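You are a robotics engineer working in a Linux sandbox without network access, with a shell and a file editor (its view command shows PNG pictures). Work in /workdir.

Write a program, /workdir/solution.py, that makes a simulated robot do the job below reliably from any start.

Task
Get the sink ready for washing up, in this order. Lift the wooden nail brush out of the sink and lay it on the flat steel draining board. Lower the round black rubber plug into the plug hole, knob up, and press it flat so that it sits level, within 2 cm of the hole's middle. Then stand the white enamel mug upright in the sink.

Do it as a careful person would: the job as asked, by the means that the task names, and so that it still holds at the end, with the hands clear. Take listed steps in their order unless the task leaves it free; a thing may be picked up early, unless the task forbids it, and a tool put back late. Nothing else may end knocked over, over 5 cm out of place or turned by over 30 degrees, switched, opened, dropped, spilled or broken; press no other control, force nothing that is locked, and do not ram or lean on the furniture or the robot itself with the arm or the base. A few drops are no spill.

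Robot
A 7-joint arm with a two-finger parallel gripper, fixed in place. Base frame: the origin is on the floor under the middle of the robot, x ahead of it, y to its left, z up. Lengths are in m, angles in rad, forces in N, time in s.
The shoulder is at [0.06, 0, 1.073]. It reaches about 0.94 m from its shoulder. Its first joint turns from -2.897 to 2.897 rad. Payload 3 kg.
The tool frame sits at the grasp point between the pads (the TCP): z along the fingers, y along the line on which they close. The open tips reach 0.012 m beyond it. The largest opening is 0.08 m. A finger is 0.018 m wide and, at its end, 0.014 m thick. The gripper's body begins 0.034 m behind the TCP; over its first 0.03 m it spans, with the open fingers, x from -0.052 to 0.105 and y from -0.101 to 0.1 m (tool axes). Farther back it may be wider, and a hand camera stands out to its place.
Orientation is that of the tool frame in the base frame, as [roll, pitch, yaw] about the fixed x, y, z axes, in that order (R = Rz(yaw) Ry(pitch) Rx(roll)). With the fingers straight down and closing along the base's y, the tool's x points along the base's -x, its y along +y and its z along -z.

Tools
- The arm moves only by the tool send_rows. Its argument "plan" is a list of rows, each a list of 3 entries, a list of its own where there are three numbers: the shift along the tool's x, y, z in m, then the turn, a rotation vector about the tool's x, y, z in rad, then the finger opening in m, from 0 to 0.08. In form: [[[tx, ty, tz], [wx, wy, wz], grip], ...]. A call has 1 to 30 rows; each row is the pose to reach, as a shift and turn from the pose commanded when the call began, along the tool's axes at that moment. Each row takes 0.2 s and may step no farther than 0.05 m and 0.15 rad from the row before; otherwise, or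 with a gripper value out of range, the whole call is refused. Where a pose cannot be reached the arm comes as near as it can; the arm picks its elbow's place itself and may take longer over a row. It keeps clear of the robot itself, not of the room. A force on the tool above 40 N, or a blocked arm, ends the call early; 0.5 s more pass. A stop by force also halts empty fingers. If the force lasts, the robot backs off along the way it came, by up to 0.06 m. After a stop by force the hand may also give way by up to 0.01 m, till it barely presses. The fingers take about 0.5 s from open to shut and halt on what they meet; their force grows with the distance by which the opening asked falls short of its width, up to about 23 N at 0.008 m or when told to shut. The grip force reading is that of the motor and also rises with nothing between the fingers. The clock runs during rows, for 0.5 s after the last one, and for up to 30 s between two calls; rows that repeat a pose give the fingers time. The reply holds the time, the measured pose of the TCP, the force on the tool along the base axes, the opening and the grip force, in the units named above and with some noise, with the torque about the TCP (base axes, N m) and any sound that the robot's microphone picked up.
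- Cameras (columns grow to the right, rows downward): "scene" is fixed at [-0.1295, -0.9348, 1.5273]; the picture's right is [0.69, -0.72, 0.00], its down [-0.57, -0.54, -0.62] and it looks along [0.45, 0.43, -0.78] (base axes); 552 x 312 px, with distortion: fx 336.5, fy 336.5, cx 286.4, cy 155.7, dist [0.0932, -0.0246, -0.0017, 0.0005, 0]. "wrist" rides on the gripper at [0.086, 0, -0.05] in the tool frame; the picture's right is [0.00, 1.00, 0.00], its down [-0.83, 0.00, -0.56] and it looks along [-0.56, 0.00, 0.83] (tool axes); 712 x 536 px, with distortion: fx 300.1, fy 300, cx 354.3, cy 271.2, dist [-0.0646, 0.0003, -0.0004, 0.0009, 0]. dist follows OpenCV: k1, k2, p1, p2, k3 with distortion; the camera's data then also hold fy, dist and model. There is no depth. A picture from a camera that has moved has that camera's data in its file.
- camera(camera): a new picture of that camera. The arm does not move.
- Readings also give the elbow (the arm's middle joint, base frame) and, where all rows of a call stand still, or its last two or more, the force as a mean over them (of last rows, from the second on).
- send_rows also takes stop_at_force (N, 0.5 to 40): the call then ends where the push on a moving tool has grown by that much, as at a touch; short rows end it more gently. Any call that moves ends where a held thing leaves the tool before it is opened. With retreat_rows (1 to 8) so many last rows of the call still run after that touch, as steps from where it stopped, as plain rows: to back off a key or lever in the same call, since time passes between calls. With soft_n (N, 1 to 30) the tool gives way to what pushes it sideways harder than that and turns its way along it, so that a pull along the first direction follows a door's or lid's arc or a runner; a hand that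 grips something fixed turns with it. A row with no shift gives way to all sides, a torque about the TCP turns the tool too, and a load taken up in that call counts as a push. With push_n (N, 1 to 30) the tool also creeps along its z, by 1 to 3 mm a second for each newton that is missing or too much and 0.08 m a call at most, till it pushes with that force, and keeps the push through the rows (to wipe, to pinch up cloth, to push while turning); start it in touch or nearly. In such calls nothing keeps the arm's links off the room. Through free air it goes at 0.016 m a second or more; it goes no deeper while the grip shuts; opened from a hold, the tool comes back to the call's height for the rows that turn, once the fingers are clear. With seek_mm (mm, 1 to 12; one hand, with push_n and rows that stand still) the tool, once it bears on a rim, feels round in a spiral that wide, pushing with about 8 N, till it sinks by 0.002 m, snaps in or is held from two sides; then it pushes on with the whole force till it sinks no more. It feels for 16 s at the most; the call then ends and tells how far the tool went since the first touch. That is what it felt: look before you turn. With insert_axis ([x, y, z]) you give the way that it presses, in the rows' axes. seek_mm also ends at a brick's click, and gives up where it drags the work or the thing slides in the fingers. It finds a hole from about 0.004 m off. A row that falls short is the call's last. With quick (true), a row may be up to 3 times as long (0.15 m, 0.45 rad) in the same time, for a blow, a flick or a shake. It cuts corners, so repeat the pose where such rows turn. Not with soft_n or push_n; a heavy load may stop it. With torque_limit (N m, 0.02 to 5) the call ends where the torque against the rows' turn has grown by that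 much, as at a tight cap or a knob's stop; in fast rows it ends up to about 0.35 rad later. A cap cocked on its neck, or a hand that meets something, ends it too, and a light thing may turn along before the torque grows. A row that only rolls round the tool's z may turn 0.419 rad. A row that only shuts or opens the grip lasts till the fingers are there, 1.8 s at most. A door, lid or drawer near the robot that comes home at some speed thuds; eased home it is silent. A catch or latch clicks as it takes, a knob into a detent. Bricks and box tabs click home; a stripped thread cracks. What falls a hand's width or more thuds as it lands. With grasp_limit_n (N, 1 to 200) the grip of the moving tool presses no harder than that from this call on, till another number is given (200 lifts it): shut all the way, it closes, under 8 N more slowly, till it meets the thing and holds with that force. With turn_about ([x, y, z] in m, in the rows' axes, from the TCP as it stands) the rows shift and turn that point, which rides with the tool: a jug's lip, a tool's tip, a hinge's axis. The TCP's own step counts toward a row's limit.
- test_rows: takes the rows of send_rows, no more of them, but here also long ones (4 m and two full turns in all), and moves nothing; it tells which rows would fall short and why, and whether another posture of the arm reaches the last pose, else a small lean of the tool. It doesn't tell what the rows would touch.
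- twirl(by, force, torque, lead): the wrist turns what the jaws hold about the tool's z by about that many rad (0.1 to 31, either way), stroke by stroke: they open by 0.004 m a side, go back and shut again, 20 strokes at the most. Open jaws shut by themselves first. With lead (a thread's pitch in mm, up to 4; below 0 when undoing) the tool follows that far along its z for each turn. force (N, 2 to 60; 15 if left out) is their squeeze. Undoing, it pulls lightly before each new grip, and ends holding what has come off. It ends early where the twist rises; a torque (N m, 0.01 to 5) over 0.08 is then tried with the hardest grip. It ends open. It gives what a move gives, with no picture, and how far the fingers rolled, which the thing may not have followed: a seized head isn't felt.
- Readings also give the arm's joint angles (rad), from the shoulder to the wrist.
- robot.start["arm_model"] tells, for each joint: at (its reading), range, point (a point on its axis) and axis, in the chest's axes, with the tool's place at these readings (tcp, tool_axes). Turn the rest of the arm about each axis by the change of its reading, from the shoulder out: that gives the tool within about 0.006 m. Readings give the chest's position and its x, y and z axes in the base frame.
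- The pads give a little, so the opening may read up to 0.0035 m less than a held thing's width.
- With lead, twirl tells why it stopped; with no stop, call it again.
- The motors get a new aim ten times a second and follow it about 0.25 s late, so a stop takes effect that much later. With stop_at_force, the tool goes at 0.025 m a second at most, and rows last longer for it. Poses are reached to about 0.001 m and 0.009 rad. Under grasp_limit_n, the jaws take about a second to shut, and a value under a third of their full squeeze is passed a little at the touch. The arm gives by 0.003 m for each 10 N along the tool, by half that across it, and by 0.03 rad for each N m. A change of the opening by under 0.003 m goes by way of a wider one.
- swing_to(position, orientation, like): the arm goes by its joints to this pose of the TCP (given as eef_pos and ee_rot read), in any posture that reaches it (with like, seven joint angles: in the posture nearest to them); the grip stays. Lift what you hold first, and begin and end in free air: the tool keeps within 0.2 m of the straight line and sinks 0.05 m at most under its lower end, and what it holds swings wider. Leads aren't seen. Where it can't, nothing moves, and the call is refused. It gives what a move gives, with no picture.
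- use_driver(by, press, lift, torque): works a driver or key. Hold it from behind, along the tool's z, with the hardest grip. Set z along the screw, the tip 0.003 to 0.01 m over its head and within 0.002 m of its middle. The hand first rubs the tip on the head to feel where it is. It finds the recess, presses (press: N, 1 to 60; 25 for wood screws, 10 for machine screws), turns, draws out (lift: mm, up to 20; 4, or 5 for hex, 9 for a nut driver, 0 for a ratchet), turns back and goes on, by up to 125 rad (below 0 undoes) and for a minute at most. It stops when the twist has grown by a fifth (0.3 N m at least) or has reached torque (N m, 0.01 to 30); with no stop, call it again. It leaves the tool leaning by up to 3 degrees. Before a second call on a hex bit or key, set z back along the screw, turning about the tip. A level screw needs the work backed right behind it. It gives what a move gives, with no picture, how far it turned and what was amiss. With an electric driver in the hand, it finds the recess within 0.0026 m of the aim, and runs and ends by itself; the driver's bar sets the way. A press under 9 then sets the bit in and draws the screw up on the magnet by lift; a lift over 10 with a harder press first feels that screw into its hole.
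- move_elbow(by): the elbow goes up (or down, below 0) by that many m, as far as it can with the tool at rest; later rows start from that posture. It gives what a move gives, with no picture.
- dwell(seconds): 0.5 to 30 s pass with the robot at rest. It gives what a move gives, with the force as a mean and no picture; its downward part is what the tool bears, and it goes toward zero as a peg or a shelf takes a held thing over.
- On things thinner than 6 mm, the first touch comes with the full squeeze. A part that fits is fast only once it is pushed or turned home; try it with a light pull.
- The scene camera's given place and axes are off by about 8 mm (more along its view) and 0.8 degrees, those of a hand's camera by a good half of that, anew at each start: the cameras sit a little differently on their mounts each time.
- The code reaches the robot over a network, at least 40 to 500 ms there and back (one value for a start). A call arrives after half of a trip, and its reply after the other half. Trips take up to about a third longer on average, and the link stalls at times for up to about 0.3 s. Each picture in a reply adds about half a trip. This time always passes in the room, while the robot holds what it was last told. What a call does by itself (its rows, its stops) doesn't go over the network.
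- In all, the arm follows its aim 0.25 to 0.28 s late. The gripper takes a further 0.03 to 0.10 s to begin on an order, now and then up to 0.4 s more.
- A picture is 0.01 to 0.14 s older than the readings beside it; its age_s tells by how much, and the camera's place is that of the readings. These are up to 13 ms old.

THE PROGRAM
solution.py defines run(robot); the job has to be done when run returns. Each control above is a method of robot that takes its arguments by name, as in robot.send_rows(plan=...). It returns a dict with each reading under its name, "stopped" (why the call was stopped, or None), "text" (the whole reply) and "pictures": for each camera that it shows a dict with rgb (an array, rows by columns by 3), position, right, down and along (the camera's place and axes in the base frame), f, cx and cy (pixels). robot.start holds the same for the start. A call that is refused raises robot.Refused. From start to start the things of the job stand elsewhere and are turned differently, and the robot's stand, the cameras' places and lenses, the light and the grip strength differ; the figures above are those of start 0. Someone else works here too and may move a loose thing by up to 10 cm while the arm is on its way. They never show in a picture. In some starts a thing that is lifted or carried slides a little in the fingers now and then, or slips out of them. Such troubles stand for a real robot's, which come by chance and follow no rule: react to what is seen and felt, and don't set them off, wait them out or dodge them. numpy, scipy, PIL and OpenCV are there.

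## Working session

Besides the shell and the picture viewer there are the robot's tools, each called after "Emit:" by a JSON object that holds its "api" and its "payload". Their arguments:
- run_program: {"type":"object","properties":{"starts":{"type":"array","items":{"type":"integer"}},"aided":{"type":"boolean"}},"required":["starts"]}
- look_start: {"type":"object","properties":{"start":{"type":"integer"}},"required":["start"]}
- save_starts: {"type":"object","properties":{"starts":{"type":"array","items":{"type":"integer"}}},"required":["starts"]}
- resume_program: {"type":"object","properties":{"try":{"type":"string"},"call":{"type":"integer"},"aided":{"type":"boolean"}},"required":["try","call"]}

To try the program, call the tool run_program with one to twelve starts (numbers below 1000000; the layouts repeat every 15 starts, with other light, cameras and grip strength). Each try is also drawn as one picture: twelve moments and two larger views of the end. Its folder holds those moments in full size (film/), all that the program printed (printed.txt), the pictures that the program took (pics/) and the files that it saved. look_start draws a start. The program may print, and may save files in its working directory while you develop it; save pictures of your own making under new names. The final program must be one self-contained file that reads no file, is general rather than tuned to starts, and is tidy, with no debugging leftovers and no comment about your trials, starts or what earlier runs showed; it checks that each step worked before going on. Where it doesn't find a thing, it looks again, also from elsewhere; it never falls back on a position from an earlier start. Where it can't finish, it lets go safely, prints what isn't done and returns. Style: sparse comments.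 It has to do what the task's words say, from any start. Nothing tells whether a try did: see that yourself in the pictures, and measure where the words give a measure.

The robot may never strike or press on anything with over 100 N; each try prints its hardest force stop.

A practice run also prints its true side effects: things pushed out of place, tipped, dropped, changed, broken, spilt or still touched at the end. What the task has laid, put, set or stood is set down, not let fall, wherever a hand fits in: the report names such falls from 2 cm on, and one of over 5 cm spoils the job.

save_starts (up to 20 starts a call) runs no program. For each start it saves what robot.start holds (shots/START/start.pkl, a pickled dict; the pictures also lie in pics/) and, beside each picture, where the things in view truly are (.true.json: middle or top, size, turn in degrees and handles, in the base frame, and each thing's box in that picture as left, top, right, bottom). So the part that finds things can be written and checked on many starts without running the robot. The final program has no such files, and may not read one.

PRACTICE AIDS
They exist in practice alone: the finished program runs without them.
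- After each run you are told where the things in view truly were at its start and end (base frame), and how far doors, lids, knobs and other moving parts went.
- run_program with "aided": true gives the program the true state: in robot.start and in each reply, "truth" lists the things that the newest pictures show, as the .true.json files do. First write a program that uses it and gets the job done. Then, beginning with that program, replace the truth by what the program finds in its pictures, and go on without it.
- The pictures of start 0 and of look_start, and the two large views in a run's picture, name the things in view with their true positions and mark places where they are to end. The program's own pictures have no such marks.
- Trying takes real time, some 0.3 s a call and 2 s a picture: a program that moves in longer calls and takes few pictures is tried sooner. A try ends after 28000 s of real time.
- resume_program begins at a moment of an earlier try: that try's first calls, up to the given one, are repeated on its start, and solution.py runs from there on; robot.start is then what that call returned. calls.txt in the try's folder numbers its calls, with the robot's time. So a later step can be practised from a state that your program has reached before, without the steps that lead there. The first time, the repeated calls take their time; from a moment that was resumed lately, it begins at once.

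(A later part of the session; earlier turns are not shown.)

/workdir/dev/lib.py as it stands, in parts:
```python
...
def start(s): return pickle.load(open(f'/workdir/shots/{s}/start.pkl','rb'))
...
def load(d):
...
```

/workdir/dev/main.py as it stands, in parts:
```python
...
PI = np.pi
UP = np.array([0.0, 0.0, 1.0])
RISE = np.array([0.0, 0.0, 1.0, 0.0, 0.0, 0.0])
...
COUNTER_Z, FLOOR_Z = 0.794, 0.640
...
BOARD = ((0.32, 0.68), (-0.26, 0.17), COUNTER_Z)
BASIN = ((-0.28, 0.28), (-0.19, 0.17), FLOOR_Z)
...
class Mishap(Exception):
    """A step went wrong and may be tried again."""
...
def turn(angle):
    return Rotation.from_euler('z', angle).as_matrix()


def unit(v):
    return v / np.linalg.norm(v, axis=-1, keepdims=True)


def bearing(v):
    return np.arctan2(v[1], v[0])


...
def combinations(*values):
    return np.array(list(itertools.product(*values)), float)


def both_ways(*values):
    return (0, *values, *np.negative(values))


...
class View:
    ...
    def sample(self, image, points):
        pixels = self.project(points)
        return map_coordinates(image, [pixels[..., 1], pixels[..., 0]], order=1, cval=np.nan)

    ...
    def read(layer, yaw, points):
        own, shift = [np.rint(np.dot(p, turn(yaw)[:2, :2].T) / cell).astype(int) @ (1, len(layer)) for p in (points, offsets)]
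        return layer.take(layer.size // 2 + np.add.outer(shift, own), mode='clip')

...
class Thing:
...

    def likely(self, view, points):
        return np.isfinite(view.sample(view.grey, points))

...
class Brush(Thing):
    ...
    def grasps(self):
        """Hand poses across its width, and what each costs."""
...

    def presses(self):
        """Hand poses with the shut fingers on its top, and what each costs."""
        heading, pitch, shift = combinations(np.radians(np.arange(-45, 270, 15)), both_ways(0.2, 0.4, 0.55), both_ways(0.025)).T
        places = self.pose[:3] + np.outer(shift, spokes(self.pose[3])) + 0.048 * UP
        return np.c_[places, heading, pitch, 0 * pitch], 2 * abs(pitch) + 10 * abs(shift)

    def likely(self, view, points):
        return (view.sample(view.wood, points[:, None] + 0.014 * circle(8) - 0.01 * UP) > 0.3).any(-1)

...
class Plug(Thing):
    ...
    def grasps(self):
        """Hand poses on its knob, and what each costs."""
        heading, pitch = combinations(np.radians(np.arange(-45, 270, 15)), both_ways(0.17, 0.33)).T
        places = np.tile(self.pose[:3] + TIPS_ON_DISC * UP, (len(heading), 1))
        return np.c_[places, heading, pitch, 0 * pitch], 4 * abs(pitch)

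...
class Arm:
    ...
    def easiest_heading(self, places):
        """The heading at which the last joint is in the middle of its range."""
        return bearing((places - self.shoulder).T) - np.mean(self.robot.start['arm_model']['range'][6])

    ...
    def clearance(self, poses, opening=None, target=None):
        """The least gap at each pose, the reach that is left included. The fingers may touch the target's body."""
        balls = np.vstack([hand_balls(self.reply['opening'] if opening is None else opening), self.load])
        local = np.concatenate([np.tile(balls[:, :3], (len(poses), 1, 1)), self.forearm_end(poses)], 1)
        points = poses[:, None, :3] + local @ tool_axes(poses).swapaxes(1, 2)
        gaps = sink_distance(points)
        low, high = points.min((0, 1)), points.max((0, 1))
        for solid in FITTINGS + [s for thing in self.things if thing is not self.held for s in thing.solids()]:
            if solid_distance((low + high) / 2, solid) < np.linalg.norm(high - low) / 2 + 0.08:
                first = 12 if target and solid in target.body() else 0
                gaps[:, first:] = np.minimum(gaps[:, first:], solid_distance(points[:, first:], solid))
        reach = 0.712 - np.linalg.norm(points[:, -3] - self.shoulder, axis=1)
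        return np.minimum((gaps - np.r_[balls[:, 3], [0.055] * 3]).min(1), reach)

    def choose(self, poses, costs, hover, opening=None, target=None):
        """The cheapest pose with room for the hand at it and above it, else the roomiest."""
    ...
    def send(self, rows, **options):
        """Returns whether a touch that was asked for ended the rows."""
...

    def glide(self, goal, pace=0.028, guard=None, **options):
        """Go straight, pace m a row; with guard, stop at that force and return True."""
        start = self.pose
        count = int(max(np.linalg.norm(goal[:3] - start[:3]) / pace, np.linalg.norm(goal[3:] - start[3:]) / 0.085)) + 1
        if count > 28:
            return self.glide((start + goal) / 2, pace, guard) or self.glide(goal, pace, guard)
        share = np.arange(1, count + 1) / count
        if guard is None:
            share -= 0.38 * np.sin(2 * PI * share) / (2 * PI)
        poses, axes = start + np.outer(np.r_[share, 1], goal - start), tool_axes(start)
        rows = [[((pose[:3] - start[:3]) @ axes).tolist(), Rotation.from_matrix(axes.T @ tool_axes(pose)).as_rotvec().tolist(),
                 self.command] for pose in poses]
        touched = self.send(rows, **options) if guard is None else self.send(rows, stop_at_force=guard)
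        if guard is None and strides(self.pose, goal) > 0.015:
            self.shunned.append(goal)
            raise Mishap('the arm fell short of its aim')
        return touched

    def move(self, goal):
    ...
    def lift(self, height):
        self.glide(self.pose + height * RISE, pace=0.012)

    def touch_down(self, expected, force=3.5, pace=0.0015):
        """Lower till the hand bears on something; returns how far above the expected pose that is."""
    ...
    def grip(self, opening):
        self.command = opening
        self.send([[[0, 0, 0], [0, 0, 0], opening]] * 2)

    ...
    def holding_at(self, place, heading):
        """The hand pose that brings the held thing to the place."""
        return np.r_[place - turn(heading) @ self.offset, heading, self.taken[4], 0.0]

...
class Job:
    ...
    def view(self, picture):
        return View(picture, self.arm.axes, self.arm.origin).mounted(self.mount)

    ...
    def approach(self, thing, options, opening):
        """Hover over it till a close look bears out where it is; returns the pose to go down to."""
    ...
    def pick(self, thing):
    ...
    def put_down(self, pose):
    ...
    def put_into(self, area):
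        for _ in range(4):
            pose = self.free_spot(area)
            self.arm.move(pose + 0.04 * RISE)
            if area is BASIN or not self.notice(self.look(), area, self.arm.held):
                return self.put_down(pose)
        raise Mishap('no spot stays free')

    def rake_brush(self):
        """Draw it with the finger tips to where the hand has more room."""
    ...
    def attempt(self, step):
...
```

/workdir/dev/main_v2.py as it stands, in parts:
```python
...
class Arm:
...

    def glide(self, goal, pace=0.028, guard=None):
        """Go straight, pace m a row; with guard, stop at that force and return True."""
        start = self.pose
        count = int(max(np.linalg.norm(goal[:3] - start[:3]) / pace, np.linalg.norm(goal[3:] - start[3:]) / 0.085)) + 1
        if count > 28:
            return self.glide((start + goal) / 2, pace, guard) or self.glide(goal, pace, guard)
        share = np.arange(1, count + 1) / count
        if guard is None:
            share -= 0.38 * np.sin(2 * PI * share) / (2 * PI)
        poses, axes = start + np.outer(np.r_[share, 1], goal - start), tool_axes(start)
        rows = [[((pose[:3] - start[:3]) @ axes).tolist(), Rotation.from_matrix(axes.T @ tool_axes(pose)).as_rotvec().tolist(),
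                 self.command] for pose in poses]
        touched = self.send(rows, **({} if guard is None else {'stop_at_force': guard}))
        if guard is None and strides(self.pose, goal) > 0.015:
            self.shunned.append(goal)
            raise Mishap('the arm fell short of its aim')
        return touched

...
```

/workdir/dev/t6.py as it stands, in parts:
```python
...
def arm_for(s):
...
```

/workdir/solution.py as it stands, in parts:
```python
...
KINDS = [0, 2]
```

```bash
cd /workdir && sed -n 800,1200p dev/main.py; cat dev/debug.py; ls runs
```

```text
                      'the plug is not pressed into the plug hole': self.fit_plug,
                      'the mug is not standing in the sink': self.stand_mug}
        self.undone = list(self.steps)

    def picture(self, camera='wrist'):
        return self.robot.camera(camera=camera)['pictures'][camera]

    def view(self, picture):
        return View(picture, self.arm.axes, self.arm.origin).mounted(self.mount)

    def look(self, picture=None):
        return self.view(picture or self.picture()).without_hand(self.arm.pose, self.arm.reply['opening'])

    def sight_pads(self, picture):
        """Where the open fingers show tells how the camera sits on its mount."""
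        arm = self.arm
        for side in (-1, 1):
            corner, pixel, clarity = find_pad(self.view(picture), arm.pose, arm.reply['opening'], side)
            if clarity > 0.7:
                self.pads.append((View(picture), arm.origin + arm.axes @ corner, pixel))
        self.mount = calibrate(self.pads, self.strainers, arm.origin + arm.axes @ HOLE)[1]

    def sight_hole(self, picture, reach=0.02):
        """Each sight of the strainer refines the sink's place and the camera's mount."""
        arm, view = self.arm, self.look(picture)
        place, clarity = find_strainer(view, HOLE, reach)
        if clarity < 0.22:
            return False
        self.strainers.append((View(picture), view.project(place), clarity))
        hole, self.mount = calibrate(self.pads, self.strainers, arm.origin + arm.axes @ place)
        arm.origin = hole - arm.axes @ HOLE
        return True

    def spot(self, thing, view, area=None, lenient=False):
        area = area or thing.area
        pose, score = thing.find(view, area)
        if pose is None:
            return False
        expected = thing.pose is not None and apart(pose, thing.pose) < 0.01
        if score < thing.sure * (0.75 if expected or lenient else 1):
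            return False
        thing.area = area
        thing.seen(view, pose)
        return True

    def search(self, thing):
        """Look for it where it last was and in the other part of the sink, from more and more sides."""
        areas = sorted(LOOKOUTS, key=lambda area: area is not thing.area)
        self.arm.grip(OPEN)
        for k, lookout in enumerate(itertools.chain(*zip(*[LOOKOUTS[area] for area in areas]))):
            with suppress(Mishap):
                self.arm.move(lookout)
                view = self.look()
                if self.spot(thing, view, max(areas, key=lambda area: thing.find(view, area)[1]), lenient=k > 1):
                    return
        raise Stuck(f'the {thing.name} is nowhere to be seen')

    def notice(self, view, area, but):
        """Whether any other thing in the area shows in a new place."""
        moved = False
        for thing in self.arm.things:
            if thing is not but and thing.area is area and thing.pose is not None:
                pose, score = thing.find(view, area)
                if score > thing.sure and apart(pose, thing.pose) > 0.02:
                    thing.seen(view, pose)
                    moved = True
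        return moved

    def find_sink(self):
        arm, start = self.arm, self.arm.pose
        views = [View(picture) for picture in self.robot.start['pictures'].values()]
        for swing in (0.7, -0.7, 1.4, None):
            yaw, origin, lead = match_sink(views)
            if lead > 0.12:
                break
            if swing is None:
                raise Stuck('the sink is nowhere to be seen')
            arm.glide(np.r_[start[:3], arm.easiest_heading(start[:3]) + swing, 0, 0])
            views += [View(self.picture()), View(self.picture('scene'))]
        arm.axes, arm.origin = turn(yaw), origin

    def survey(self):
        arm = self.arm
        arm.move(SURVEY)
        picture = self.picture()
        self.sight_pads(picture)
        arm.axes = arm.axes @ turn(front_skew(self.look(picture)))
        for lookout in (hand_pose(0.0, -0.16, 1.0), hand_pose(0.05, -0.14, 0.95, 120), None):
            if self.sight_hole(picture, reach=0.08):
                break
            if lookout is None:
                raise Stuck('the plug hole is nowhere to be seen')
            arm.move(lookout)
            picture = self.picture()

        views = [self.look(picture)]
        arm.move(LOOKOUTS[BOARD][0])
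        views.append(self.look())
        for thing in (self.plug, self.mug):
            if not any([self.spot(thing, view) for view in views]):
                self.search(thing)

        for pose in (LOOKOUTS[BASIN][0], hand_pose(-0.02, -0.07, 0.78, 20), hand_pose(0.0, -0.07, 0.78, 170)):
            arm.move(pose)
            picture = self.picture()
            self.sight_hole(picture)
            self.spot(self.brush, self.look(picture))

    def approach(self, thing, options, opening):
        """Hover over it till a close look bears out where it is; returns the pose to go down to."""
        arm = self.arm
        if thing.pose is None:
            self.search(thing)
        arm.grip(OPEN)
        for slack in np.arange(0.008, 0.02, 0.002):
            believed = thing.pose
            pose = arm.choose(*options(), thing.hover, opening, thing)
            arm.move(over(pose, thing.hover))
            view = self.look()
            if not self.spot(thing, view):
                thing.ghosts.append(believed)
                arm.shunned.append(pose)
                self.search(thing)
            elif apart(thing.pose, believed) < slack and abs(np.sin(thing.pose[3] - believed[3])) < 0.15:
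                if not self.notice(view, thing.area, thing):
                    pose = arm.choose(*options(), thing.hover, opening, thing)
                    arm.grip(opening)
                    arm.move(pose + thing.hover * RISE)
                    return pose
        raise Mishap(f'the {thing.name} does not stay in one place')

    def pick(self, thing):
        arm = self.arm
        grasp = self.approach(thing, thing.grasps, thing.opening)
        if thing is self.plug:
            arm.settle(grasp + 0.025 * RISE)
            blocked = abs(arm.touch_down(grasp)) > 0.007
            arm.settle(arm.pose + 0.0015 * RISE)
        else:
            blocked = arm.glide(grasp, 0.004, guard=4) and arm.glide(grasp, 0.002, guard=4)
        if blocked:
            arm.shunned.append(grasp)
            raise Mishap(f'the fingers met something on the way down to the {thing.name}')
        arm.grip(0.0)
        if not thing.widths[0] < arm.reply['opening'] < thing.widths[1]:
            raise Mishap(f'the fingers missed the {thing.name}')

        if thing is not self.mug:
            across = spokes(arm.pose[3] + PI / 2)
            thing.pose = np.r_[thing.pose[:3] - across * ((thing.pose[:3] - arm.pose[:3]) @ across), arm.pose[3]]
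        arm.hold(thing)
        arm.lift(0.035)

    def free_spot(self, area):
        """A hand pose that stands the held thing on the flat of the area, well away from the rest."""
        arm = self.arm
        flat, favourite = (BOARD_FLAT, (0.42, -0.04)) if area is BOARD else (BASIN_FLAT, (0.14, -0.04))
        others = [s for thing in arm.things if thing is not arm.held for s in thing.solids()]
        others.append((*HOLE[:2], 0, 0.045, 0.045, 0.045, HOLE[2], FLOOR_Z + 0.03))
        poses, costs = [], []
        for u, v, heading in combinations(*[np.arange(*span, 0.02) for span in flat], np.arange(-1, 6) * PI / 4):
            pose = arm.holding_at((u, v, area[2]), heading)
            points = pose[:3] + arm.load[:, :3] @ tool_axes(pose).T
            if within(points, flat, 0.015):
                gap = min(solid_distance(points, solid).min() for solid in others)
                if gap > 0.02:
                    poses.append(pose)
                    costs.append(8 * max(0.07 - gap, 0) + 2 * np.hypot(u - favourite[0], v - favourite[1]))
        return arm.choose(np.reshape(poses, (-1, 6)), np.array(costs), 0.06)

    def put_down(self, pose):
        arm, thing = self.arm, self.arm.held
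        arm.move(pose + 0.04 * RISE)
        above = arm.touch_down(pose, pace=0.002)
        if above > 0.002:
            above = arm.touch_down(pose, force=7)
        if above > 0.018:
            arm.shunned.append(pose)
            arm.lift(0.03)
            raise Mishap(f'something is in the way under the {thing.name}')
        arm.let_go()
        thing.pose[2] = thing.area[2]
        arm.lift(thing.hover)
        arm.grip(OPEN)
        if not self.spot(thing, self.look()):
            self.search(thing)

    def put_into(self, area):
        for _ in range(4):
            pose = self.free_spot(area)
            self.arm.move(pose + 0.04 * RISE)
            if area is BASIN or not self.notice(self.look(), area, self.arm.held):
                return self.put_down(pose)
        raise Mishap('no spot stays free')

    def rake_brush(self):
        """Draw it with the finger tips to where the hand has more room."""
        arm, brush = self.arm, self.brush
        press = self.approach(brush, brush.presses, 0.0)
        grasp = np.r_[brush.pose[:3] + 0.06 * UP, brush.pose[3] % PI, 0, 0]
        way = max(np.c_[0.09 * circle(16), np.zeros((16, 3))],
                  key=lambda way: arm.clearance(np.array([press + way / 4, press + way, grasp + way]), 0.0, brush).sum())
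        if arm.touch_down(press, pace=0.002) < -0.007:
            raise Mishap('the finger tips missed the brush')
        arm.glide(arm.pose + way, pace=0.006, push_n=5)
        brush.carried(brush.pose[:3] + way[:3], 0)
        arm.lift(brush.hover)

    def lay_brush(self):
        try:
            self.pick(self.brush)
        except Cramped:
            self.rake_brush()
            self.pick(self.brush)
        self.put_into(BOARD)
        if not self.brush_is_laid():
            raise Mishap('the brush did not stay on the draining board')

    def brush_is_laid(self):
        return within(self.brush.pose, BOARD_FLAT, 0.01)

    def bring_plug(self):
        """End beside the hole with the plug level in the fingers; if it has shifted, stand it down and take it anew."""
        arm, plug = self.arm, self.plug
        for last in (False, False, True):
            try:
                self.pick(plug)
            except Cramped:
                if apart(plug.pose, self.mug.pose) > 0.15:
                    raise
                self.pick(self.mug)
                self.put_into(BOARD)
                self.pick(plug)
            arm.move(arm.holding_at(BESIDE_HOLE + 0.04 * UP, PI / 2))
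            picture = self.picture()
            self.sight_hole(picture)
            foot, fit = plug.find_held(self.view(picture), arm.held_place())
            if abs(arm.pose[4]) < 0.05 and (last or fit > 0.72 and apart(foot, arm.held_place()) < 0.0018):
                if apart(foot, arm.held_place()) < 0.003:
                    arm.offset = (foot - arm.pose[:3]) @ turn(arm.pose[3])
                return
            self.put_into(BASIN)
        raise Mishap('the plug cannot be held level')

    def fit_plug(self):
        arm = self.arm
        self.bring_plug()
        arm.move(np.r_[arm.holding_at(HOLE + 0.07 * UP, PI / 2)[:4], 0, 0])
        self.sight_hole(self.picture())
        for shift in 0.0015 * np.r_[[(0, 0, 0)], circle(4)]:
            seat = np.r_[arm.holding_at(HOLE + shift, PI / 2)[:4], 0, 0]
            arm.settle(seat + 0.016 * RISE)
            if arm.touch_down(seat, force=3, pace=0.001) < 0.005:
                break
        arm.let_go()

        pressed = np.r_[arm.pose[:2], HOLE[2] + TIPS_ON_DISC, arm.pose[3:]]
        proud = arm.touch_down(pressed, force=14, pace=0.001)
        arm.lift(0.06)
        arm.grip(OPEN)
        view = self.look()
        if abs(proud) > 0.002 or not self.plug_is_seated(view):
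            if not self.spot(self.plug, view):
                self.plug.pose = None
            raise Mishap('the plug does not sit flat in the hole')

    def plug_is_seated(self, view):
        pose, score = self.plug.find(view, around(HOLE, 0.02))
        return pose is not None and score > 0.35 and apart(pose, HOLE) < 0.006

    def stand_mug(self):
        self.pick(self.mug)
        self.put_into(BASIN)
        if self.mug.area is not BASIN:
            raise Mishap('the mug is not in the sink')

    def shows(self, area, test):
        """Whether the test holds from any of the area's lookouts."""
        for lookout in LOOKOUTS[area]:
            with suppress(Mishap):
                self.arm.move(lookout)
                if test(self.look()):
                    return True
        return False

    def inspect(self):
        """Look at all three again and note what does not hold."""
        mug = self.shows(BASIN, lambda view: self.spot(self.mug, view, BASIN))
        plug = self.shows(BASIN, self.plug_is_seated)
        brush = self.shows(BOARD, lambda view: self.spot(self.brush, view, BOARD)) and self.brush_is_laid()
        self.undone = [lack for lack, holds in zip(self.steps, (brush, plug, mug)) if not holds]

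    def recover(self):
        """Leave the hand empty and a little above where it was."""
        arm = self.arm
        if arm.held:
            self.put_into(area_at(arm.held_place()))
        else:
            arm.grip(max(arm.command, min(arm.reply['opening'] + 0.025, OPEN)))
            if arm.clearance(arm.pose[None] + 0.05 * RISE)[0] > min(arm.clearance(arm.pose[None])[0], 0.005):
                arm.lift(0.05)

    def attempt(self, step):
        for _ in range(6):
            try:
                return step()
            except Mishap as mishap:
                print(f'Trying again: {mishap}.')
            try:
                self.recover()
            except Mishap as mishap:
                if self.arm.held:
                    raise Stuck(mishap)
        raise Stuck('it went wrong too often')

    def work(self):
        self.attempt(self.find_sink)
        self.attempt(self.survey)
        for _ in range(3):
            while self.undone:
                self.attempt(self.steps[self.undone[0]])
                self.undone.pop(0)
            self.inspect()
            if not self.undone:
                return
        raise Stuck('things do not stay where they are put')

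    def withdraw(self):
        """Set down what is still held, if need be straight below the hand, and move clear."""
        arm = self.arm
        if arm.held:
            with suppress(Mishap, Stuck):
                self.recover()
        if arm.held:
            with suppress(Mishap):
                arm.touch_down(arm.pose - (arm.held_place()[2] - FLOOR_Z) * RISE, pace=0.004)
        with suppress(Mishap):
            if arm.held:
                arm.let_go()
            if arm.origin.any():
                arm.move(LOOKOUTS[BOARD][0])


def run(robot):
    job = Job(robot)
    try:
        job.work()
    except (Stuck, Mishap, robot.Refused) as trouble:
        print(f'Giving up: {trouble}.')
    finally:
        job.withdraw()
        print(f'Not done: {"; ".join(job.undone)}.' if job.undone else 'The sink is ready.')


import pickle, time
_run = run
def run(robot):
    log, T, J = [('start', robot.start, None)], {}, {}
    def note(rep):
        for x in rep.get('truth', []) or []: T[x['name']] = x
    note(robot.start)
    out = open('trace.txt', 'w')
    def say(*a): print('%6.1f' % J['j'].arm.reply['time_s'], *a, file=out, flush=True)
    def true(name):
        x = T.get({'brush': 'nail brush', 'plug': 'sink plug', 'mug': 'enamel mug'}[name]); arm = J['j'].arm
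        if not x: return None, 0
        c = np.array(x['centre']) - (0.016 * spokes(np.radians(x['yaw'])) if name == 'mug' else 0)
        return arm.axes.T @ (c - arm.origin), x['tilt']
    def wrap(cls, name, after):
        f = cls.__dict__[name]
        def g(self, *a, **k):
            t = time.process_time(); r = f(self, *a, **k); after(self, a, k, r, time.process_time() - t); return r
        setattr(cls, name, g); undo.append((cls, name, f))
    undo = []
    P = lambda p: np.r_[np.round(p[:3], 4), np.round(np.degrees(p[3:]), 1)].tolist()
    wrap(Job, '__init__', lambda s, a, k, r, t: J.update(j=s))
    def picture(self, camera='wrist'):
        rep = self.robot.camera(camera=camera); note(rep)
        log.append((camera, rep, dict(pose=self.arm.pose, opening=self.arm.reply['opening'], axes=self.arm.axes, origin=self.arm.origin, mount=self.mount)))
        say('pic', len(log) - 1); return rep['pictures'][camera]
    undo.append((Job, 'picture', Job.picture)); Job.picture = picture
    wrap(Arm, 'glide', lambda s, a, k, r, t: say('glide', P(a[0]), 'err', ((s.pose - a[0]) * 1000).round(1).tolist(), 'TOUCH' if r else '', s.reply['contact_force'], s.reply['opening']))
    joints = []
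    wrap(Arm, 'send', lambda s, a, k, r, t: joints.append((s.reply['time_s'], s.pose, s.reply['joint angles'], s.reply['elbow'], s.axes, s.origin, s.reply['chest position'])))
    wrap(Arm, 'grip', lambda s, a, k, r, t: say('grip', a[0], s.reply['opening'], s.reply['grasp_force']))
    wrap(Arm, 'route', lambda s, a, k, r, t: (t > 0.5 or r is None) and say('route', a[1], None if r is None else len(r), 'cpu %.1f' % t))
    wrap(Arm, 'choose', lambda s, a, k, r, t: say('choose', P(r), 'cpu %.1f' % t))
    wrap(Arm, 'touch_down', lambda s, a, k, r, t: say('touch_down above %.1f' % (r * 1000)))
    def found(s, a, k, r, t):
        c, tilt = true(s.name)
        say('find', s.name, None if r[0] is None else P(r[0]), '%.2f' % r[1], '' if c is None or r[0] is None else 'terr %s tilt %s' % (((r[0][:2] - c[:2]) * 1000).round(1), tilt), 'cpu %.1f' % t)
    wrap(Thing, 'find', found)
    def heldf(s, a, k, r, t):
        c, tilt = true('plug')
        say('held', ((r[0] - a[1]) * 1000).round(1), '%.2f' % r[1], '' if c is None else 'terr %s tilt %s' % (((r[0] - c + 0.0135 * UP) * 1000).round(1), tilt))
    wrap(Plug, 'find_held', heldf)
    def sighted(s, a, k, r, t):
        x = T.get('plug hole')
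        say('hole', r, '%.2f' % s.strainers[-1][2] if r else '', (s.mount * 1000).round(1), '' if not x else 'terr %s' % ((HOLE - s.arm.axes.T @ (np.array(x['top']) - s.arm.origin)) * 1000).round(1))
    wrap(Job, 'sight_hole', sighted)
    wrap(Job, 'recover', lambda s, a, k, r, t: say('recovered'))
    try:
        _run(robot)
    finally:
        for c, n, f in undo: setattr(c, n, f)
        pickle.dump(joints, open('joints.pkl', 'wb'))
        pickle.dump(log, open('log.pkl', 'wb'))
002_start0
003_start0
004_start0
005_start1
005_start10
005_start11
005_start12
005_start2
005_start3
005_start4
005_start5
005_start6
005_start7
005_start8
005_start9
007_start0
007_start5
008_start13
008_start14
008_start16
008_start17
008_start18
008_start19
008_start21
008_start22
008_start23
008_start24
008_start25
008_start26
009_start21
009_start22
009_start27
009_start28
009_start29
009_start30
009_start31
009_start32
009_start33
009_start34
009_start35
009_start36
010_start40
010_start41
010_start42
010_start43
010_start44
010_start45
011_start31
011_start46
011_start47
011_start48
011_start49
011_start50
011_start51
011_start52
011_start53
011_start54
011_start55
011_start56
012_start52
013_start57
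013_start58
013_start59
013_start60
013_start61
013_start62
014_start63
014_start64
014_start65
015_start63
015_start64
```

```bash
cd /workdir && cp dev/main.py dev/main_v3.py && cat dev/towall.py && cat dev/t6.py && cat dev/t15.py && cat runs/015_start63/printed.txt | tail -30 && tail -25 runs/015_start63/trace.txt
```

```text
_run2 = run
def run(robot):
    rng = np.random.default_rng(int(np.asarray(robot.start['pictures']['wrist']['rgb']).sum()))
    def short(self):
        arm, brush = self.arm, self.brush
        self.attempt(self.find_sink); self.attempt(self.survey)
        self.attempt(lambda: self.pick(brush))
        place, heading, push, way = [((0.15, rng.uniform(-0.08, 0.0)), 90, 0, (0.12, 0)), ((rng.uniform(0.0, 0.14), -0.08), 180, 200, (0, -0.02)),
                               ((0.16, -0.07), 100, 20, (0.095, -0.03))][rng.choice(KINDS)]
        self.put_down(arm.holding_at((*place, FLOOR_Z), np.radians(heading)))
        arm.grip(0.0)
        p = np.r_[brush.pose[:3] + 0.048 * UP, np.radians(push), -0.45, 0]
        arm.move(p + 0.04 * RISE)
        print(robot.test_rows(plan=[[((-0.045 * UP) @ tool_axes(arm.pose)).tolist(), [0, 0, 0], 0.0]])['text'][:400])
        arm.touch_down(p, pace=0.002)
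        arm.send([[[0, 0, 0], [0, 0, 0], 0.0]] * 6, push_n=6)
        print(arm.pose.round(4), arm.reply['contact_force'])
        arm.glide(arm.pose + (*way, 0, 0, 0, 0), pace=0.006, push_n=6)
        arm.lift(0.04)
        print('TEST PUSHED', brush.pose.round(3), way)
        brush.pose = None
        self.attempt(self.lay_brush); self.undone = []
    work, Job.work = Job.work, short
    try:
        _run2(robot)
    finally:
        Job.work = work
from t3 import *
import time
rng=np.random.default_rng(int(sys.argv[1]))
def arm_for(s):
    st=lib.start(s);t=lib.truth(s);R,o=lib.exactframe(t)
    class Rb: start=st
    things=[Brush(BASIN),Plug(BOARD),Mug(BOARD)]
    arm=Arm(Rb,things);arm.axes,arm.origin=R,o
    def P(n,z):
        x=t[n];c=R.T@(np.array(x['centre'])-o);yaw=np.radians(x['yaw']-t['sink']['yaw'])
        if 'mug' in n: c=c-0.016*spokes(yaw)
        return np.r_[c[:2],z,yaw]
    things[0].pose=P('nail brush',FLOOR_Z);things[1].pose=P('sink plug',COUNTER_Z);things[2].pose=P('enamel mug',COUNTER_Z)
    things[2].votes=np.exp(-((((np.arange(72)*5-np.degrees(things[2].pose[3]))+180)%360-180)/10)**2)
    return arm,things
if __name__=='__main__':
  arms={}
  for s in range(15):
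    try: arms[s]=arm_for(s)
    except KeyError as e: print('skip',s,e)
  for s,(a,t) in arms.items(): print(s,a.shoulder.round(2),[x.pose.round(3).tolist() for x in t[1:]])
  for k in range(3):
    res=[]
    for n in range(250):
        s=rng.choice(list(arms));arm,th=arms[s];x=th[k];old=x.pose
        x.pose=old+np.r_[rng.uniform(0.04,0.1)*spokes(rng.uniform(0,2*PI)),0]
        ok=k==0 or (0.33<x.pose[0]<0.66 and -0.24<x.pose[1]<0.13 and min(solid_distance(th[1].surface(),q).min() for q in th[2].solids())>0.005)
        if ok:
            keep=[y.pose for y in th]
            for y in th[:k]: y.pose=None
            try:
                g=arm.choose(*x.grasps(),x.hover,x.opening,x);gap=arm.clearance(g[None]+0.004*RISE,x.opening,x)[0]
                hv=arm.clearance(over(g,x.hover)[None],OPEN)[0]
            except Mishap: g,gap,hv=np.zeros(6),-1,1
            res.append((gap,abs(g[4])>0.01 or abs(g[5])>0.01,hv))
            if gap<0.005 or hv<0.002: print(x.name,s,x.pose.round(3),'gap',round(gap,4),'hover',round(hv,4),'d',apart(th[1].pose,th[2].pose).round(3) if k==1 else '')
            for y,p in zip(th,keep): y.pose=p
        x.pose=old
    res=np.array(res);print(th[k].name,len(res),'fail',(res[:,0]<0).mean(),'tight',(res[:,0]<0.0115).mean(),'lean',res[:,1].mean())
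import sys,pickle,glob,numpy as np,time
sys.path.insert(0,'/workdir/dev')
import main as M
from scipy.spatial.transform import Rotation as Rot
run='/workdir/runs/015_start63'
start=pickle.load(open(run+'/log.pkl','rb'))[0][1]; m=start['arm_model']
class R: pass
r=R(); r.start=start; arm=M.Arm(r,[])
for t,pose,q,elbow,axes,origin,chest in pickle.load(open(run+'/joints.pkl','rb')):
    if abs(pose[4]+.45)>.02: continue
    arm.axes,arm.origin=axes,origin
    arm.reply={'eef_pos':origin+axes@pose[:3],'ee_rot':Rot.from_matrix(axes@M.tool_axes(pose)).as_euler('xyz'),'joint angles':q,'opening':0}
    print(t,pose.round(3),axes.T@(elbow-origin))
    for dz in (0,-.02,-.035):
        p=pose+dz*M.RISE
        pts=p[:3]+arm.forearm_end(p[None])[0]@M.tool_axes(p).T
        print(dz,arm.clearance(p[None]).round(3),pts.round(3).tolist())
every row is in reach
Giving up: stopped in row 21: the arm was blocked (forearm on something outside); the commanded pose is now the measured one.
Not done: the brush is not laid on the draining board; the plug is not pressed into the plug hole; the mug is not standing in the sink.
  35.8 find brush [-0.0032, 0.0019, 0.64, 0.0] 0.80 terr [-3.3  1.6] tilt 0 cpu 0.8
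  38.1 grip 0.08 0.0799 0.0
  38.1 choose [-0.0032, 0.0019, 0.663, 180.0, 9.7, 0.0] cpu 0.1
  39.9 glide [-0.0032, 0.0019, 0.708, 180.0, 9.7, 0.0] err [-0.4, -1.1, 1.2, -2.1, -1.0, 1.6]  [0.2, -0.1, 0.0] 0.0799
  39.9 pic 6
  39.9 find brush [-0.002, -0.0006, 0.64, 0.4] 0.80 terr [-2.1 -0.9] tilt 0 cpu 0.7
  39.9 choose [-0.002, -0.0006, 0.663, 180.4, 9.7, 0.0] cpu 0.1
  42.2 grip 0.074 0.0737 0.0
  45.4 glide [-0.002, -0.0006, 0.663, 180.4, 9.7, 0.0] err [0.5, 1.5, -1.2, 0.7, 6.0, -1.6]  [-0.4, -1.2, -0.7] 0.0737
  46.9 grip 0.0 0.0357 30.0
  48.3 glide [-0.0014, 0.001, 0.6968, 180.4, 10.1, -0.1] err [-0.3, 1.3, 0.3, 0.0, 0.0, 0.0]  [-0.4, 0.1, -0.9] 0.0357
  48.3 route 0.025 2 cpu 0.6
  53.5 glide [-0.0017, -0.06, 0.6971, 90.0, 0.0, 0.0] err [1.6, -0.8, -0.3, 4.7, 2.0, 1.6]  [-0.5, 0.9, -0.2] 0.0357
  55.5 glide [0.1601, -0.0706, 0.7018, 100.0, 10.1, 0.0] err [0.5, -0.2, -1.1, -6.8, -7.0, -1.6]  [0.4, 0.0, -0.6] 0.0357
  60.6 glide [0.1601, -0.0706, 0.6538, 100.0, 10.1, 0.0] err [-1.4, -0.8, 7.9, 1.2, -0.0, 0.6] TOUCH [0.5, -0.1, 0.1] 0.0357
  60.6 touch_down above -0.1
  61.8 grip 0.074 0.0735 0.1
  63.4 glide [0.1582, -0.0707, 0.7067, 100.1, 10.1, 0.0] err [0.9, -1.3, 0.0, 0.0, -2.0, 0.0]  [0.5, 0.3, -0.4] 0.0735
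  64.7 grip 0.08 0.0794 0.1
  64.7 pic 7
  64.7 find brush [0.1594, -0.0742, 0.64, 99.0] 0.83 terr [ 0.4 -1.2] tilt 0 cpu 0.7
  67.0 grip 0.0 0.0 23.1
  71.7 glide [0.1594, -0.0742, 0.728, 20.0, -25.8, 0.0] err [0.1, 0.7, -0.1, -1.8, 3.0, -1.6]  [-0.4, 0.0, -0.8] 0.0
  81.2 glide [0.5, -0.06, 1.05, 90.0, 0.0, 0.0] err [0.8, 0.0, -1.5, -3.3, 2.0, 1.6]  [-0.3, 0.1, -0.4] 0.0
  82.9 glide [0.5, -0.15, 1.05, 90.0, 0.0, 0.0] err [0.3, -0.4, 1.1, 5.7, -2.0, -0.4]  [0.2, -0.4, -0.1] 0.0
```

```bash
cd /workdir && cat runs/015_start63/calls.txt | tail -12; cd dev && python t15.py; python - <<'E'
import pickle
J=pickle.load(open('/workdir/runs/015_start63/joints.pkl','rb'))
for j in J[-6:]: print(j[0], j[1].round(4), j[2])
E
tail -22 /workdir/runs/015_start64/trace.txt; cat /workdir/runs/015_start64/printed.txt
```

```text
20 55.5 s send_rows
21 60.6 s send_rows
22 61.8 s send_rows
23 63.4 s send_rows
24 64.7 s send_rows
25 64.8 s camera
26 67.0 s send_rows
27 71.7 s send_rows
28 71.8 s test_rows
29 76.7 s send_rows
30 81.2 s send_rows
31 82.9 s send_rows
71.7 [ 0.159 -0.074  0.728  0.347 -0.447 -0.002] [ 0.00607501 -0.39385613  1.2349    ]
0 [0.029] [[0.106, -0.186, 0.915], [0.031, -0.193, 0.88], [0.045, -0.23, 0.881]]
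-0.02 [0.02] [[0.107, -0.186, 0.896], [0.033, -0.194, 0.861], [0.047, -0.231, 0.861]]
-0.035 [0.005] [[0.108, -0.185, 0.881], [0.034, -0.194, 0.846], [0.049, -0.231, 0.847]]
63.4 [ 1.5920e-01 -7.2000e-02  7.0670e-01  1.7465e+00  1.7400e-01  6.0000e-04] [0.464, 0.812, 0.279, 1.915, -0.421, 0.651, 0.073]
64.7 [ 1.5920e-01 -7.2000e-02  7.0660e-01  1.7465e+00  1.7600e-01  6.0000e-04] [0.464, 0.812, 0.279, 1.913, -0.421, 0.651, 0.073]
67.0 [ 1.5920e-01 -7.2000e-02  7.0660e-01  1.7465e+00  1.7400e-01  6.0000e-04] [0.464, 0.812, 0.279, 1.913, -0.421, 0.651, 0.073]
71.7 [ 0.1594 -0.0736  0.7279  0.3473 -0.447  -0.0016] [1.433, 0.827, -0.585, 2.154, -0.127, 0.201, 1.581]
81.2 [ 0.5008 -0.06    1.0485  1.5675  0.002   0.0016] [0.119, 0.447, 0.134, 1.511, -0.061, 1.19, -0.524]
82.9 [ 5.0030e-01 -1.5040e-01  1.0511e+00  1.5765e+00 -2.0000e-03 -4.0000e-04] [0.042, 0.202, 0.115, 1.861, -0.026, 1.08, -0.628]
  40.6 find brush [-0.0022, -0.0002, 0.64, 0.0] 0.82 terr [-1.9 -0.2] tilt 0 cpu 0.6
  40.6 choose [-0.0022, -0.0002, 0.663, 180.0, 9.7, 0.0] cpu 0.0
  42.7 grip 0.074 0.0741 0.0
  43.9 glide [-0.0022, -0.0002, 0.708, 180.0, 9.7, 0.0] err [0.1, -0.4, -0.5, 3.1, 3.0, 3.6]  [0.3, -0.3, 0.6] 0.0741
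  47.2 glide [-0.0022, -0.0002, 0.663, 180.0, 9.7, 0.0] err [0.8, 1.3, 0.8, 1.1, 3.0, -5.6]  [0.9, -0.2, 0.4] 0.0741
  48.6 grip 0.0 0.0355 41.0
  50.1 glide [-0.0015, 0.0011, 0.699, 180.1, 9.9, -0.3] err [-0.1, -0.4, -1.2, 0.0, 0.0, 0.0]  [-0.2, 1.1, -0.9] 0.0355
  52.8 glide [0.14, -0.07, 0.6978, 180.1, 9.9, -0.3] err [-0.1, 0.6, -1.6, -0.0, 0.0, 0.0]  [1.4, 1.0, -0.5] 0.0355
  57.5 glide [0.15, -0.0724, 0.704, 90.0, 9.9, 0.0] err [1.0, -0.5, 1.3, 1.9, -2.0, 3.6]  [-0.4, -0.3, -0.9] 0.0355
  63.0 glide [0.15, -0.0724, 0.656, 90.0, 9.9, 0.0] err [0.3, -0.8, 8.0, 1.9, -2.0, 3.6] TOUCH [0.4, -0.1, -0.3] 0.0355
  63.0 touch_down above 0.0
  64.3 grip 0.074 0.0736 0.0
  66.0 glide [0.1503, -0.0732, 0.709, 90.1, 9.8, 0.2] err [-1.4, 0.4, 0.2, 0.0, 0.0, 0.0]  [1.1, -0.3, 0.3] 0.0736
  67.2 grip 0.08 0.0798 0.0
  67.2 pic 7
  67.2 find brush [0.1503, -0.074, 0.64, 90.0] 0.84 terr [ 0.  -0.3] tilt 0 cpu 1.0
  70.1 grip 0.0 0.0 32.1
  75.1 glide [0.1503, -0.074, 0.728, 0.0, -25.8, 0.0] err [-0.7, 0.5, -0.8, -1.5, -4.0, -2.6]  [0.0, -0.7, 0.5] 0.0
  80.4 glide [0.1503, -0.074, 0.68, 0.0, -25.8, 0.0] err [0.2, -0.0, 8.8, -1.5, -4.0, -3.6] TOUCH [-0.6, -0.1, 0.0] 0.0
  80.4 touch_down above 0.8
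  90.3 glide [0.2795, -0.0742, 0.86, -0.0, -25.4, -0.1] err [-0.0, 0.1, -1.6, 1.0, -6.0, 0.0]  [-0.2, 0.7, 0.4] 0.0
  95.2 glide [0.5, -0.15, 1.05, 90.0, 0.0, 0.0] err [-0.9, -0.5, -0.3, 1.9, -2.0, -2.6]  [-0.3, -0.1, 0.1] 0.0
every row is in reach
[ 1.504e-01 -7.340e-02  6.889e-01 -1.500e-03 -4.500e-01 -6.000e-04] [-1.2, 0.7, 7.2]
Giving up: the arm fell short of its aim.
Not done: the brush is not laid on the draining board; the plug is not pressed into the plug hole; the mug is not standing in the sink.
```

```bash
cd /workdir/dev && sed -i 's/np.r_\[balls\[:, 3\], \[0.055\] \* 3\]/np.r_[balls[:, 3], [0.065] * 3]/' main.py && grep -n "0.065\] \* 3" main.py && cat drop.py && cat > t16.py <<'E'
from t6 import *
for s in (0,3,7):
    arm,th=arm_for(s); b=th[0]
    for pose in ([0.262,-0.01,FLOOR_Z,PI/2],[0.24,-0.01,FLOOR_Z,PI/2],[0.22,-0.01,FLOOR_Z,PI/2],[0.25,-0.01,FLOOR_Z,PI/2+.3],[0.1,-0.17,FLOOR_Z,0],[0.1,0.15,FLOOR_Z,0],[0.24,-0.13,FLOOR_Z,PI/4],[0.24,0.11,FLOOR_Z,-PI/4]):
        b.pose=np.array(pose)
        try: g=arm.choose(*b.grasps(),b.hover,b.opening,b); can='grasp ok'
        except Mishap: can='CRAMPED'
        out=[]
        for du,dv in ((0.03,0.03),(0.03,-0.03),(-0.03,0.03),(-0.03,-0.03),(0.066,0),(-0.066,0)):
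            h,p=combinations(np.radians(np.arange(-45,270,15)),both_ways(.2,.35,.5,.6)).T
            pl=b.pose[:3]+turn(b.pose[3])@(du,dv,0)+0.034*UP
            P=np.c_[np.tile(pl,(len(h),1)),h,p,0*p]
            P=P[np.abs(P[:,3]-arm.easiest_heading(P[:,:3]))<np.radians(140)]
            gp=arm.clearance(P,0.0,b); k=gp.argmax()
            out.append('(%.2f,%.2f) %3d/%3d %.3f'%(pl[0],pl[1],np.degrees(P[k,3]),np.degrees(P[k,4]),gp[k]))
        print(s,np.round(pose,2),can,' | '.join(out))
E
python t16.py 0
```

```text
636:        return np.minimum((gaps - np.r_[balls[:, 3], [0.065] * 3]).min(1), reach)


_run2 = run
def run(robot):
    rng = np.random.default_rng(int(np.asarray(robot.start['pictures']['wrist']['rgb']).sum()))
    pick, done = Job.pick, []
    def dropping(self, thing):
        pick(self, thing)
        if thing.name in DROP and thing.name not in done:
            done.append(thing.name)
            arm = self.arm
            for _ in range(500):
                zone = ZONES[rng.integers(len(ZONES))]
                goal = np.r_[[rng.uniform(*z) for z in zone[:3]], np.radians(rng.uniform(*zone[3])), 0, rng.uniform(-ROLL, ROLL)]
                if arm.clearance(goal[None])[0] > 0.012: break
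            arm.move(goal)
            print('TEST DROP', thing.name, goal.round(2))
            robot.send_rows(plan=[[[0, 0, 0], [0, 0, 0], 0.08]] * 3)
            arm.reply = robot.send_rows(plan=[[[0, 0, 0], [0, 0, 0], 0.0]] * 2)
            arm.grip(0.0)
    Job.pick = dropping
    if ONLY_BRUSH:
        work = Job.work
        def short(self):
            self.attempt(self.find_sink); self.attempt(self.survey); self.attempt(self.lay_brush); self.undone = []
        Job.work = short
    try:
        _run2(robot)
    finally:
        Job.pick = pick
        if ONLY_BRUSH: Job.work = work
0 [ 0.26 -0.01  0.64  1.57] CRAMPED (0.23,0.02)  14/-20 0.026 | (0.29,0.02)   0/-34 -0.012 | (0.23,-0.04)   0/-20 0.027 | (0.29,-0.04)   0/-34 -0.012 | (0.26,0.06)  14/-34 0.007 | (0.26,-0.08) -14/-34 0.007
0 [ 0.24 -0.01  0.64  1.57] CRAMPED (0.21,0.02)  14/-11 0.027 | (0.27,0.02)   0/-34 0.009 | (0.21,-0.04) -14/  0 0.029 | (0.27,-0.04)   0/-34 0.009 | (0.24,0.06)  14/-11 0.011 | (0.24,-0.08) -14/-20 0.018
0 [ 0.22 -0.01  0.64  1.57] grasp ok (0.19,0.02)  14/-11 0.027 | (0.25,0.02)   0/-20 0.016 | (0.19,-0.04)   0/  0 0.029 | (0.25,-0.04)   0/-20 0.016 | (0.22,0.06)  29/-20 0.015 | (0.22,-0.08) -14/  0 0.023
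0 [ 0.25 -0.01  0.64  1.87] CRAMPED (0.21,0.01)   0/-11 0.027 | (0.27,0.03)   0/-34 0.007 | (0.23,-0.05)   0/-11 0.027 | (0.29,-0.03)   0/-34 -0.007 | (0.23,0.05)  14/-20 0.013 | (0.27,-0.07) -14/-34 -0.001
0 [ 0.1  -0.17  0.64  0.  ] CRAMPED (0.13,-0.14) 255/-20 0.024 | (0.13,-0.20) 255/-34 -0.024 | (0.07,-0.14) 255/-20 0.027 | (0.07,-0.20) 255/-34 -0.020 | (0.17,-0.17) 255/-34 -0.011 | (0.03,-0.17) 255/-34 0.009
0 [0.1  0.15 0.64 0.  ] CRAMPED (0.13,0.18)  90/-34 -0.009 | (0.13,0.12)  90/-28 0.021 | (0.07,0.18) 105/-34 -0.020 | (0.07,0.12) 119/-28 0.012 | (0.17,0.15)  75/-34 0.009 | (0.03,0.15)  75/-34 0.010
0 [ 0.24 -0.13  0.64  0.79] CRAMPED (0.24,-0.09) -14/-20 0.013 | (0.28,-0.13) -14/-34 -0.034 | (0.20,-0.13) 119/ 34 0.014 | (0.24,-0.17) 119/ 34 -0.031 | (0.29,-0.08) -14/-34 -0.018 | (0.19,-0.18)  90/ 34 -0.025
0 [ 0.24  0.11  0.64 -0.79] CRAMPED (0.28,0.11)  14/-34 -0.034 | (0.24,0.07)  14/-11 0.011 | (0.24,0.15)  59/-34 -0.031 | (0.20,0.11)  59/-28 0.011 | (0.29,0.06)  14/-34 -0.018 | (0.19,0.16)  75/-34 -0.003
3 [ 0.26 -0.01  0.64  1.57] CRAMPED (0.23,0.02)   0/-11 0.026 | (0.29,0.02)   0/-34 -0.012 | (0.23,-0.04)   0/-11 0.021 | (0.29,-0.04)   0/-34 -0.012 | (0.26,0.06)  14/-34 0.007 | (0.26,-0.08) -14/-28 0.002
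3 [ 0.24 -0.01  0.64  1.57] CRAMPED (0.21,0.02)   0/  0 0.029 | (0.27,0.02)   0/-34 0.009 | (0.21,-0.04)   0/  0 0.029 | (0.27,-0.04)   0/-28 0.004 | (0.24,0.06)  14/-11 0.011 | (0.24,-0.08) -14/-11 0.011
3 [ 0.22 -0.01  0.64  1.57] grasp ok (0.19,0.02)  14/  0 0.029 | (0.25,0.02)   0/-20 0.016 | (0.19,-0.04)   0/  0 0.029 | (0.25,-0.04)   0/-20 0.015 | (0.22,0.06)  14/  0 0.016 | (0.22,-0.08)   0/  0 0.015
3 [ 0.25 -0.01  0.64  1.87] CRAMPED (0.21,0.01)   0/  0 0.029 | (0.27,0.03)   0/-34 0.007 | (0.23,-0.05)   0/  0 0.019 | (0.29,-0.03)   0/-34 -0.007 | (0.23,0.05)  14/-20 0.013 | (0.27,-0.07) -14/-34 -0.001
3 [ 0.1  -0.17  0.64  0.  ] CRAMPED (0.13,-0.14) 255/-20 0.024 | (0.13,-0.20) 255/-34 -0.024 | (0.07,-0.14) 255/-20 0.027 | (0.07,-0.20) 255/-34 -0.020 | (0.17,-0.17) 255/-34 -0.011 | (0.03,-0.17) 255/-34 0.009
3 [0.1  0.15 0.64 0.  ] CRAMPED (0.13,0.18)  90/-34 -0.009 | (0.13,0.12)  90/-28 0.021 | (0.07,0.18) 105/-34 -0.020 | (0.07,0.12) 119/-28 0.012 | (0.17,0.15)  75/-34 0.009 | (0.03,0.15)  75/-34 0.010
3 [ 0.24 -0.13  0.64  0.79] CRAMPED (0.24,-0.09) -14/-11 0.011 | (0.28,-0.13) 165/ 34 -0.034 | (0.20,-0.13) 119/ 34 0.014 | (0.24,-0.17) 119/ 34 -0.031 | (0.29,-0.08) -14/-34 -0.018 | (0.19,-0.18)  90/ 34 -0.025
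3 [ 0.24  0.11  0.64 -0.79] CRAMPED (0.28,0.11)  14/-34 -0.034 | (0.24,0.07)  14/-11 0.011 | (0.24,0.15)  59/-34 -0.031 | (0.20,0.11)  59/-28 0.011 | (0.29,0.06)  14/-34 -0.018 | (0.19,0.16)  75/-34 -0.003
7 [ 0.26 -0.01  0.64  1.57] CRAMPED (0.23,0.02)   0/-11 0.026 | (0.29,0.02)   0/-34 -0.012 | (0.23,-0.04)   0/  0 0.017 | (0.29,-0.04)   0/-34 -0.012 | (0.26,0.06)  14/-34 0.007 | (0.26,-0.08)   0/-11 -0.010
7 [ 0.24 -0.01  0.64  1.57] CRAMPED (0.21,0.02)   0/  0 0.029 | (0.27,0.02)   0/-34 0.009 | (0.21,-0.04)   0/  0 0.029 | (0.27,-0.04)   0/-28 0.004 | (0.24,0.06)  14/-11 0.011 | (0.24,-0.08)   0/-11 0.007
7 [ 0.22 -0.01  0.64  1.57] grasp ok (0.19,0.02)   0/  0 0.029 | (0.25,0.02)   0/-20 0.016 | (0.19,-0.04)   0/  0 0.029 | (0.25,-0.04)   0/-20 0.010 | (0.22,0.06)  14/  0 0.016 | (0.22,-0.08)   0/  0 0.015
7 [ 0.25 -0.01  0.64  1.87] CRAMPED (0.21,0.01)   0/  0 0.029 | (0.27,0.03)   0/-34 0.007 | (0.23,-0.05)   0/  0 0.019 | (0.29,-0.03)   0/-34 -0.007 | (0.23,0.05)  14/-20 0.013 | (0.27,-0.07)   0/-20 -0.011
7 [ 0.1  -0.17  0.64  0.  ] CRAMPED (0.13,-0.14) 255/-20 0.024 | (0.13,-0.20) 255/-34 -0.024 | (0.07,-0.14) 255/-20 0.027 | (0.07,-0.20) 255/-34 -0.020 | (0.17,-0.17) 255/-34 -0.011 | (0.03,-0.17) 255/-34 0.009
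7 [0.1  0.15 0.64 0.  ] CRAMPED (0.13,0.18)  90/-34 -0.009 | (0.13,0.12)  90/-28 0.021 | (0.07,0.18) 105/-34 -0.020 | (0.07,0.12) 119/-28 0.012 | (0.17,0.15)  75/-34 0.009 | (0.03,0.15)  75/-34 0.010
7 [ 0.24 -0.13  0.64  0.79] CRAMPED (0.24,-0.09)   0/-11 -0.002 | (0.28,-0.13) 165/ 34 -0.034 | (0.20,-0.13) 119/ 34 0.014 | (0.24,-0.17) 119/ 34 -0.031 | (0.29,-0.08) 180/ 34 -0.025 | (0.19,-0.18)  90/ 34 -0.025
7 [ 0.24  0.11  0.64 -0.79] CRAMPED (0.28,0.11)  14/-34 -0.034 | (0.24,0.07)  14/-11 0.011 | (0.24,0.15)  59/-34 -0.031 | (0.20,0.11)  59/-28 0.011 | (0.29,0.06)  14/-34 -0.018 | (0.19,0.16)  75/-34 -0.003
```

```bash
cd /workdir/dev && python - <<'E'
s=open('main.py').read()
a=s.index("    def presses(self):"); b=s.index("    def likely(self, view, points):\n        return (view.sample(view.wood")
s=s[:a]+'''    def inward(self):
        """The way from it to the basin's middle line."""
        u, v = self.pose[:2]
        return unit(np.array([np.clip(u, -0.12, 0.12) - u, -0.02 - v, 0]))

    def hooks(self):
        """Hand poses with the shut fingers behind it or at an end, and what each costs."""
        beside = np.r_[combinations((-0.03, 0.03), (-0.032, 0.032), (0,)), combinations((-0.066, 0.066), (0,), (0,))]
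        beside = beside @ turn(self.pose[3]).T
        rows = [(*self.pose[:3] + way + 0.032 * UP, heading, pitch, 0, 2 * unit(way) @ self.inward() + abs(pitch))
                for way in beside if way @ self.inward() < 0.01
                for heading in np.radians(np.arange(-45, 270, 15)) for pitch in both_ways(0.2, 0.4, 0.6)]
        return np.array(rows)[:, :6], np.array(rows)[:, 6]

'''+s[b:]
a=s.index("    def rake_brush(self):"); b=s.index("        self.put_into(BOARD)\n        if not self.brush_is_laid")
s=s[:a]+'''    def rake_brush(self):
        """Draw it away from the basin's wall with the finger tips."""
        arm, brush = self.arm, self.brush
        hook = self.approach(brush, brush.hooks, 0.0)
        if arm.touch_down(hook + 0.008 * RISE, pace=0.002) > -0.007:
            arm.lift(0.002)
        way = 0.08 * unit(brush.inward() + unit((brush.pose[:3] - hook[:3]) * (1, 1, 0)))
        arm.glide(arm.pose + np.r_[way, 0, 0, 0], 0.004, guard=8)
        brush.pose = None
        arm.lift(brush.hover)

    def lay_brush(self):
        for _ in range(4):
            with suppress(Cramped):
                self.pick(self.brush)
                break
            if self.brush.area is BASIN:
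                self.rake_brush()
        else:
            raise Mishap('there is no room to take the brush')
'''+s[b:]
s=s.replace("def glide(self, goal, pace=0.028, guard=None, **options):","def glide(self, goal, pace=0.028, guard=None):").replace("touched = self.send(rows, **options) if guard is None","touched = self.send(rows) if guard is None")
open('main.py','w').write(s)
E
cat > towall.py <<'E'


_run2 = run
def run(robot):
    rng = np.random.default_rng(int(np.asarray(robot.start['pictures']['wrist']['rgb']).sum()))
    def short(self):
        arm, brush = self.arm, self.brush
        self.attempt(self.find_sink); self.attempt(self.survey)
        self.attempt(lambda: self.pick(brush))
        kind = rng.choice(KINDS)
        x = rng.uniform(0, 1)
        place, heading, way = [((0.15, -0.07 + 0.09 * x), 90, (rng.uniform(0.095, 0.115), 0)), ((0.14 * x, -0.08), 180, (0, -rng.uniform(0.06, 0.085))),
                               ((0.14, -0.06), 45, (0.085, -0.06)), ((-0.12 + 0.1 * x, 0.05), 180, (0, rng.uniform(0.075, 0.095)))][kind]
        self.put_down(arm.holding_at((*place, FLOOR_Z), np.radians(heading)))
        way = np.r_[way, 0]
        end = brush.pose[:3] + way - 0.026 * unit(way) + 0.024 * UP
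        h, p = combinations(np.radians(np.arange(-45, 270, 15)), both_ways(.2, .35)).T
        P = np.c_[np.tile(end, (len(h), 1)), h, p, 0 * p]
        keep, brush.pose = brush.pose, None
        e = arm.choose(P, abs(p) + abs(np.sin(h - bearing(way))), 0.045, 0.0)
        brush.pose = keep
        arm.grip(0.0)
        s = e - np.r_[way + 0.018 * unit(way), 0, 0, 0]
        arm.move(s + 0.045 * RISE); arm.glide(s, 0.01)
        arm.glide(e, 0.005, guard=8)
        arm.glide(arm.pose - np.r_[0.01 * unit(way), 0, 0, 0])
        arm.lift(0.045)
        print('TEST PUSHED', kind, (brush.pose[:3] + way).round(3))
        brush.pose = None
        rake = self.rake_brush
        def noisy():
            print('rake', brush.pose.round(3)); rake()
        self.rake_brush = noisy
        self.attempt(self.lay_brush); self.undone = []
    work, Job.work = Job.work, short
    try:
        _run2(robot)
    finally:
        Job.work = work
E
cd .. && (cat dev/main.py dev/debug.py dev/towall.py; echo "KINDS=[0,0,1,2,3]") > solution.py && python -c "import ast;ast.parse(open('solution.py').read())"
```

```text
(no output)
```

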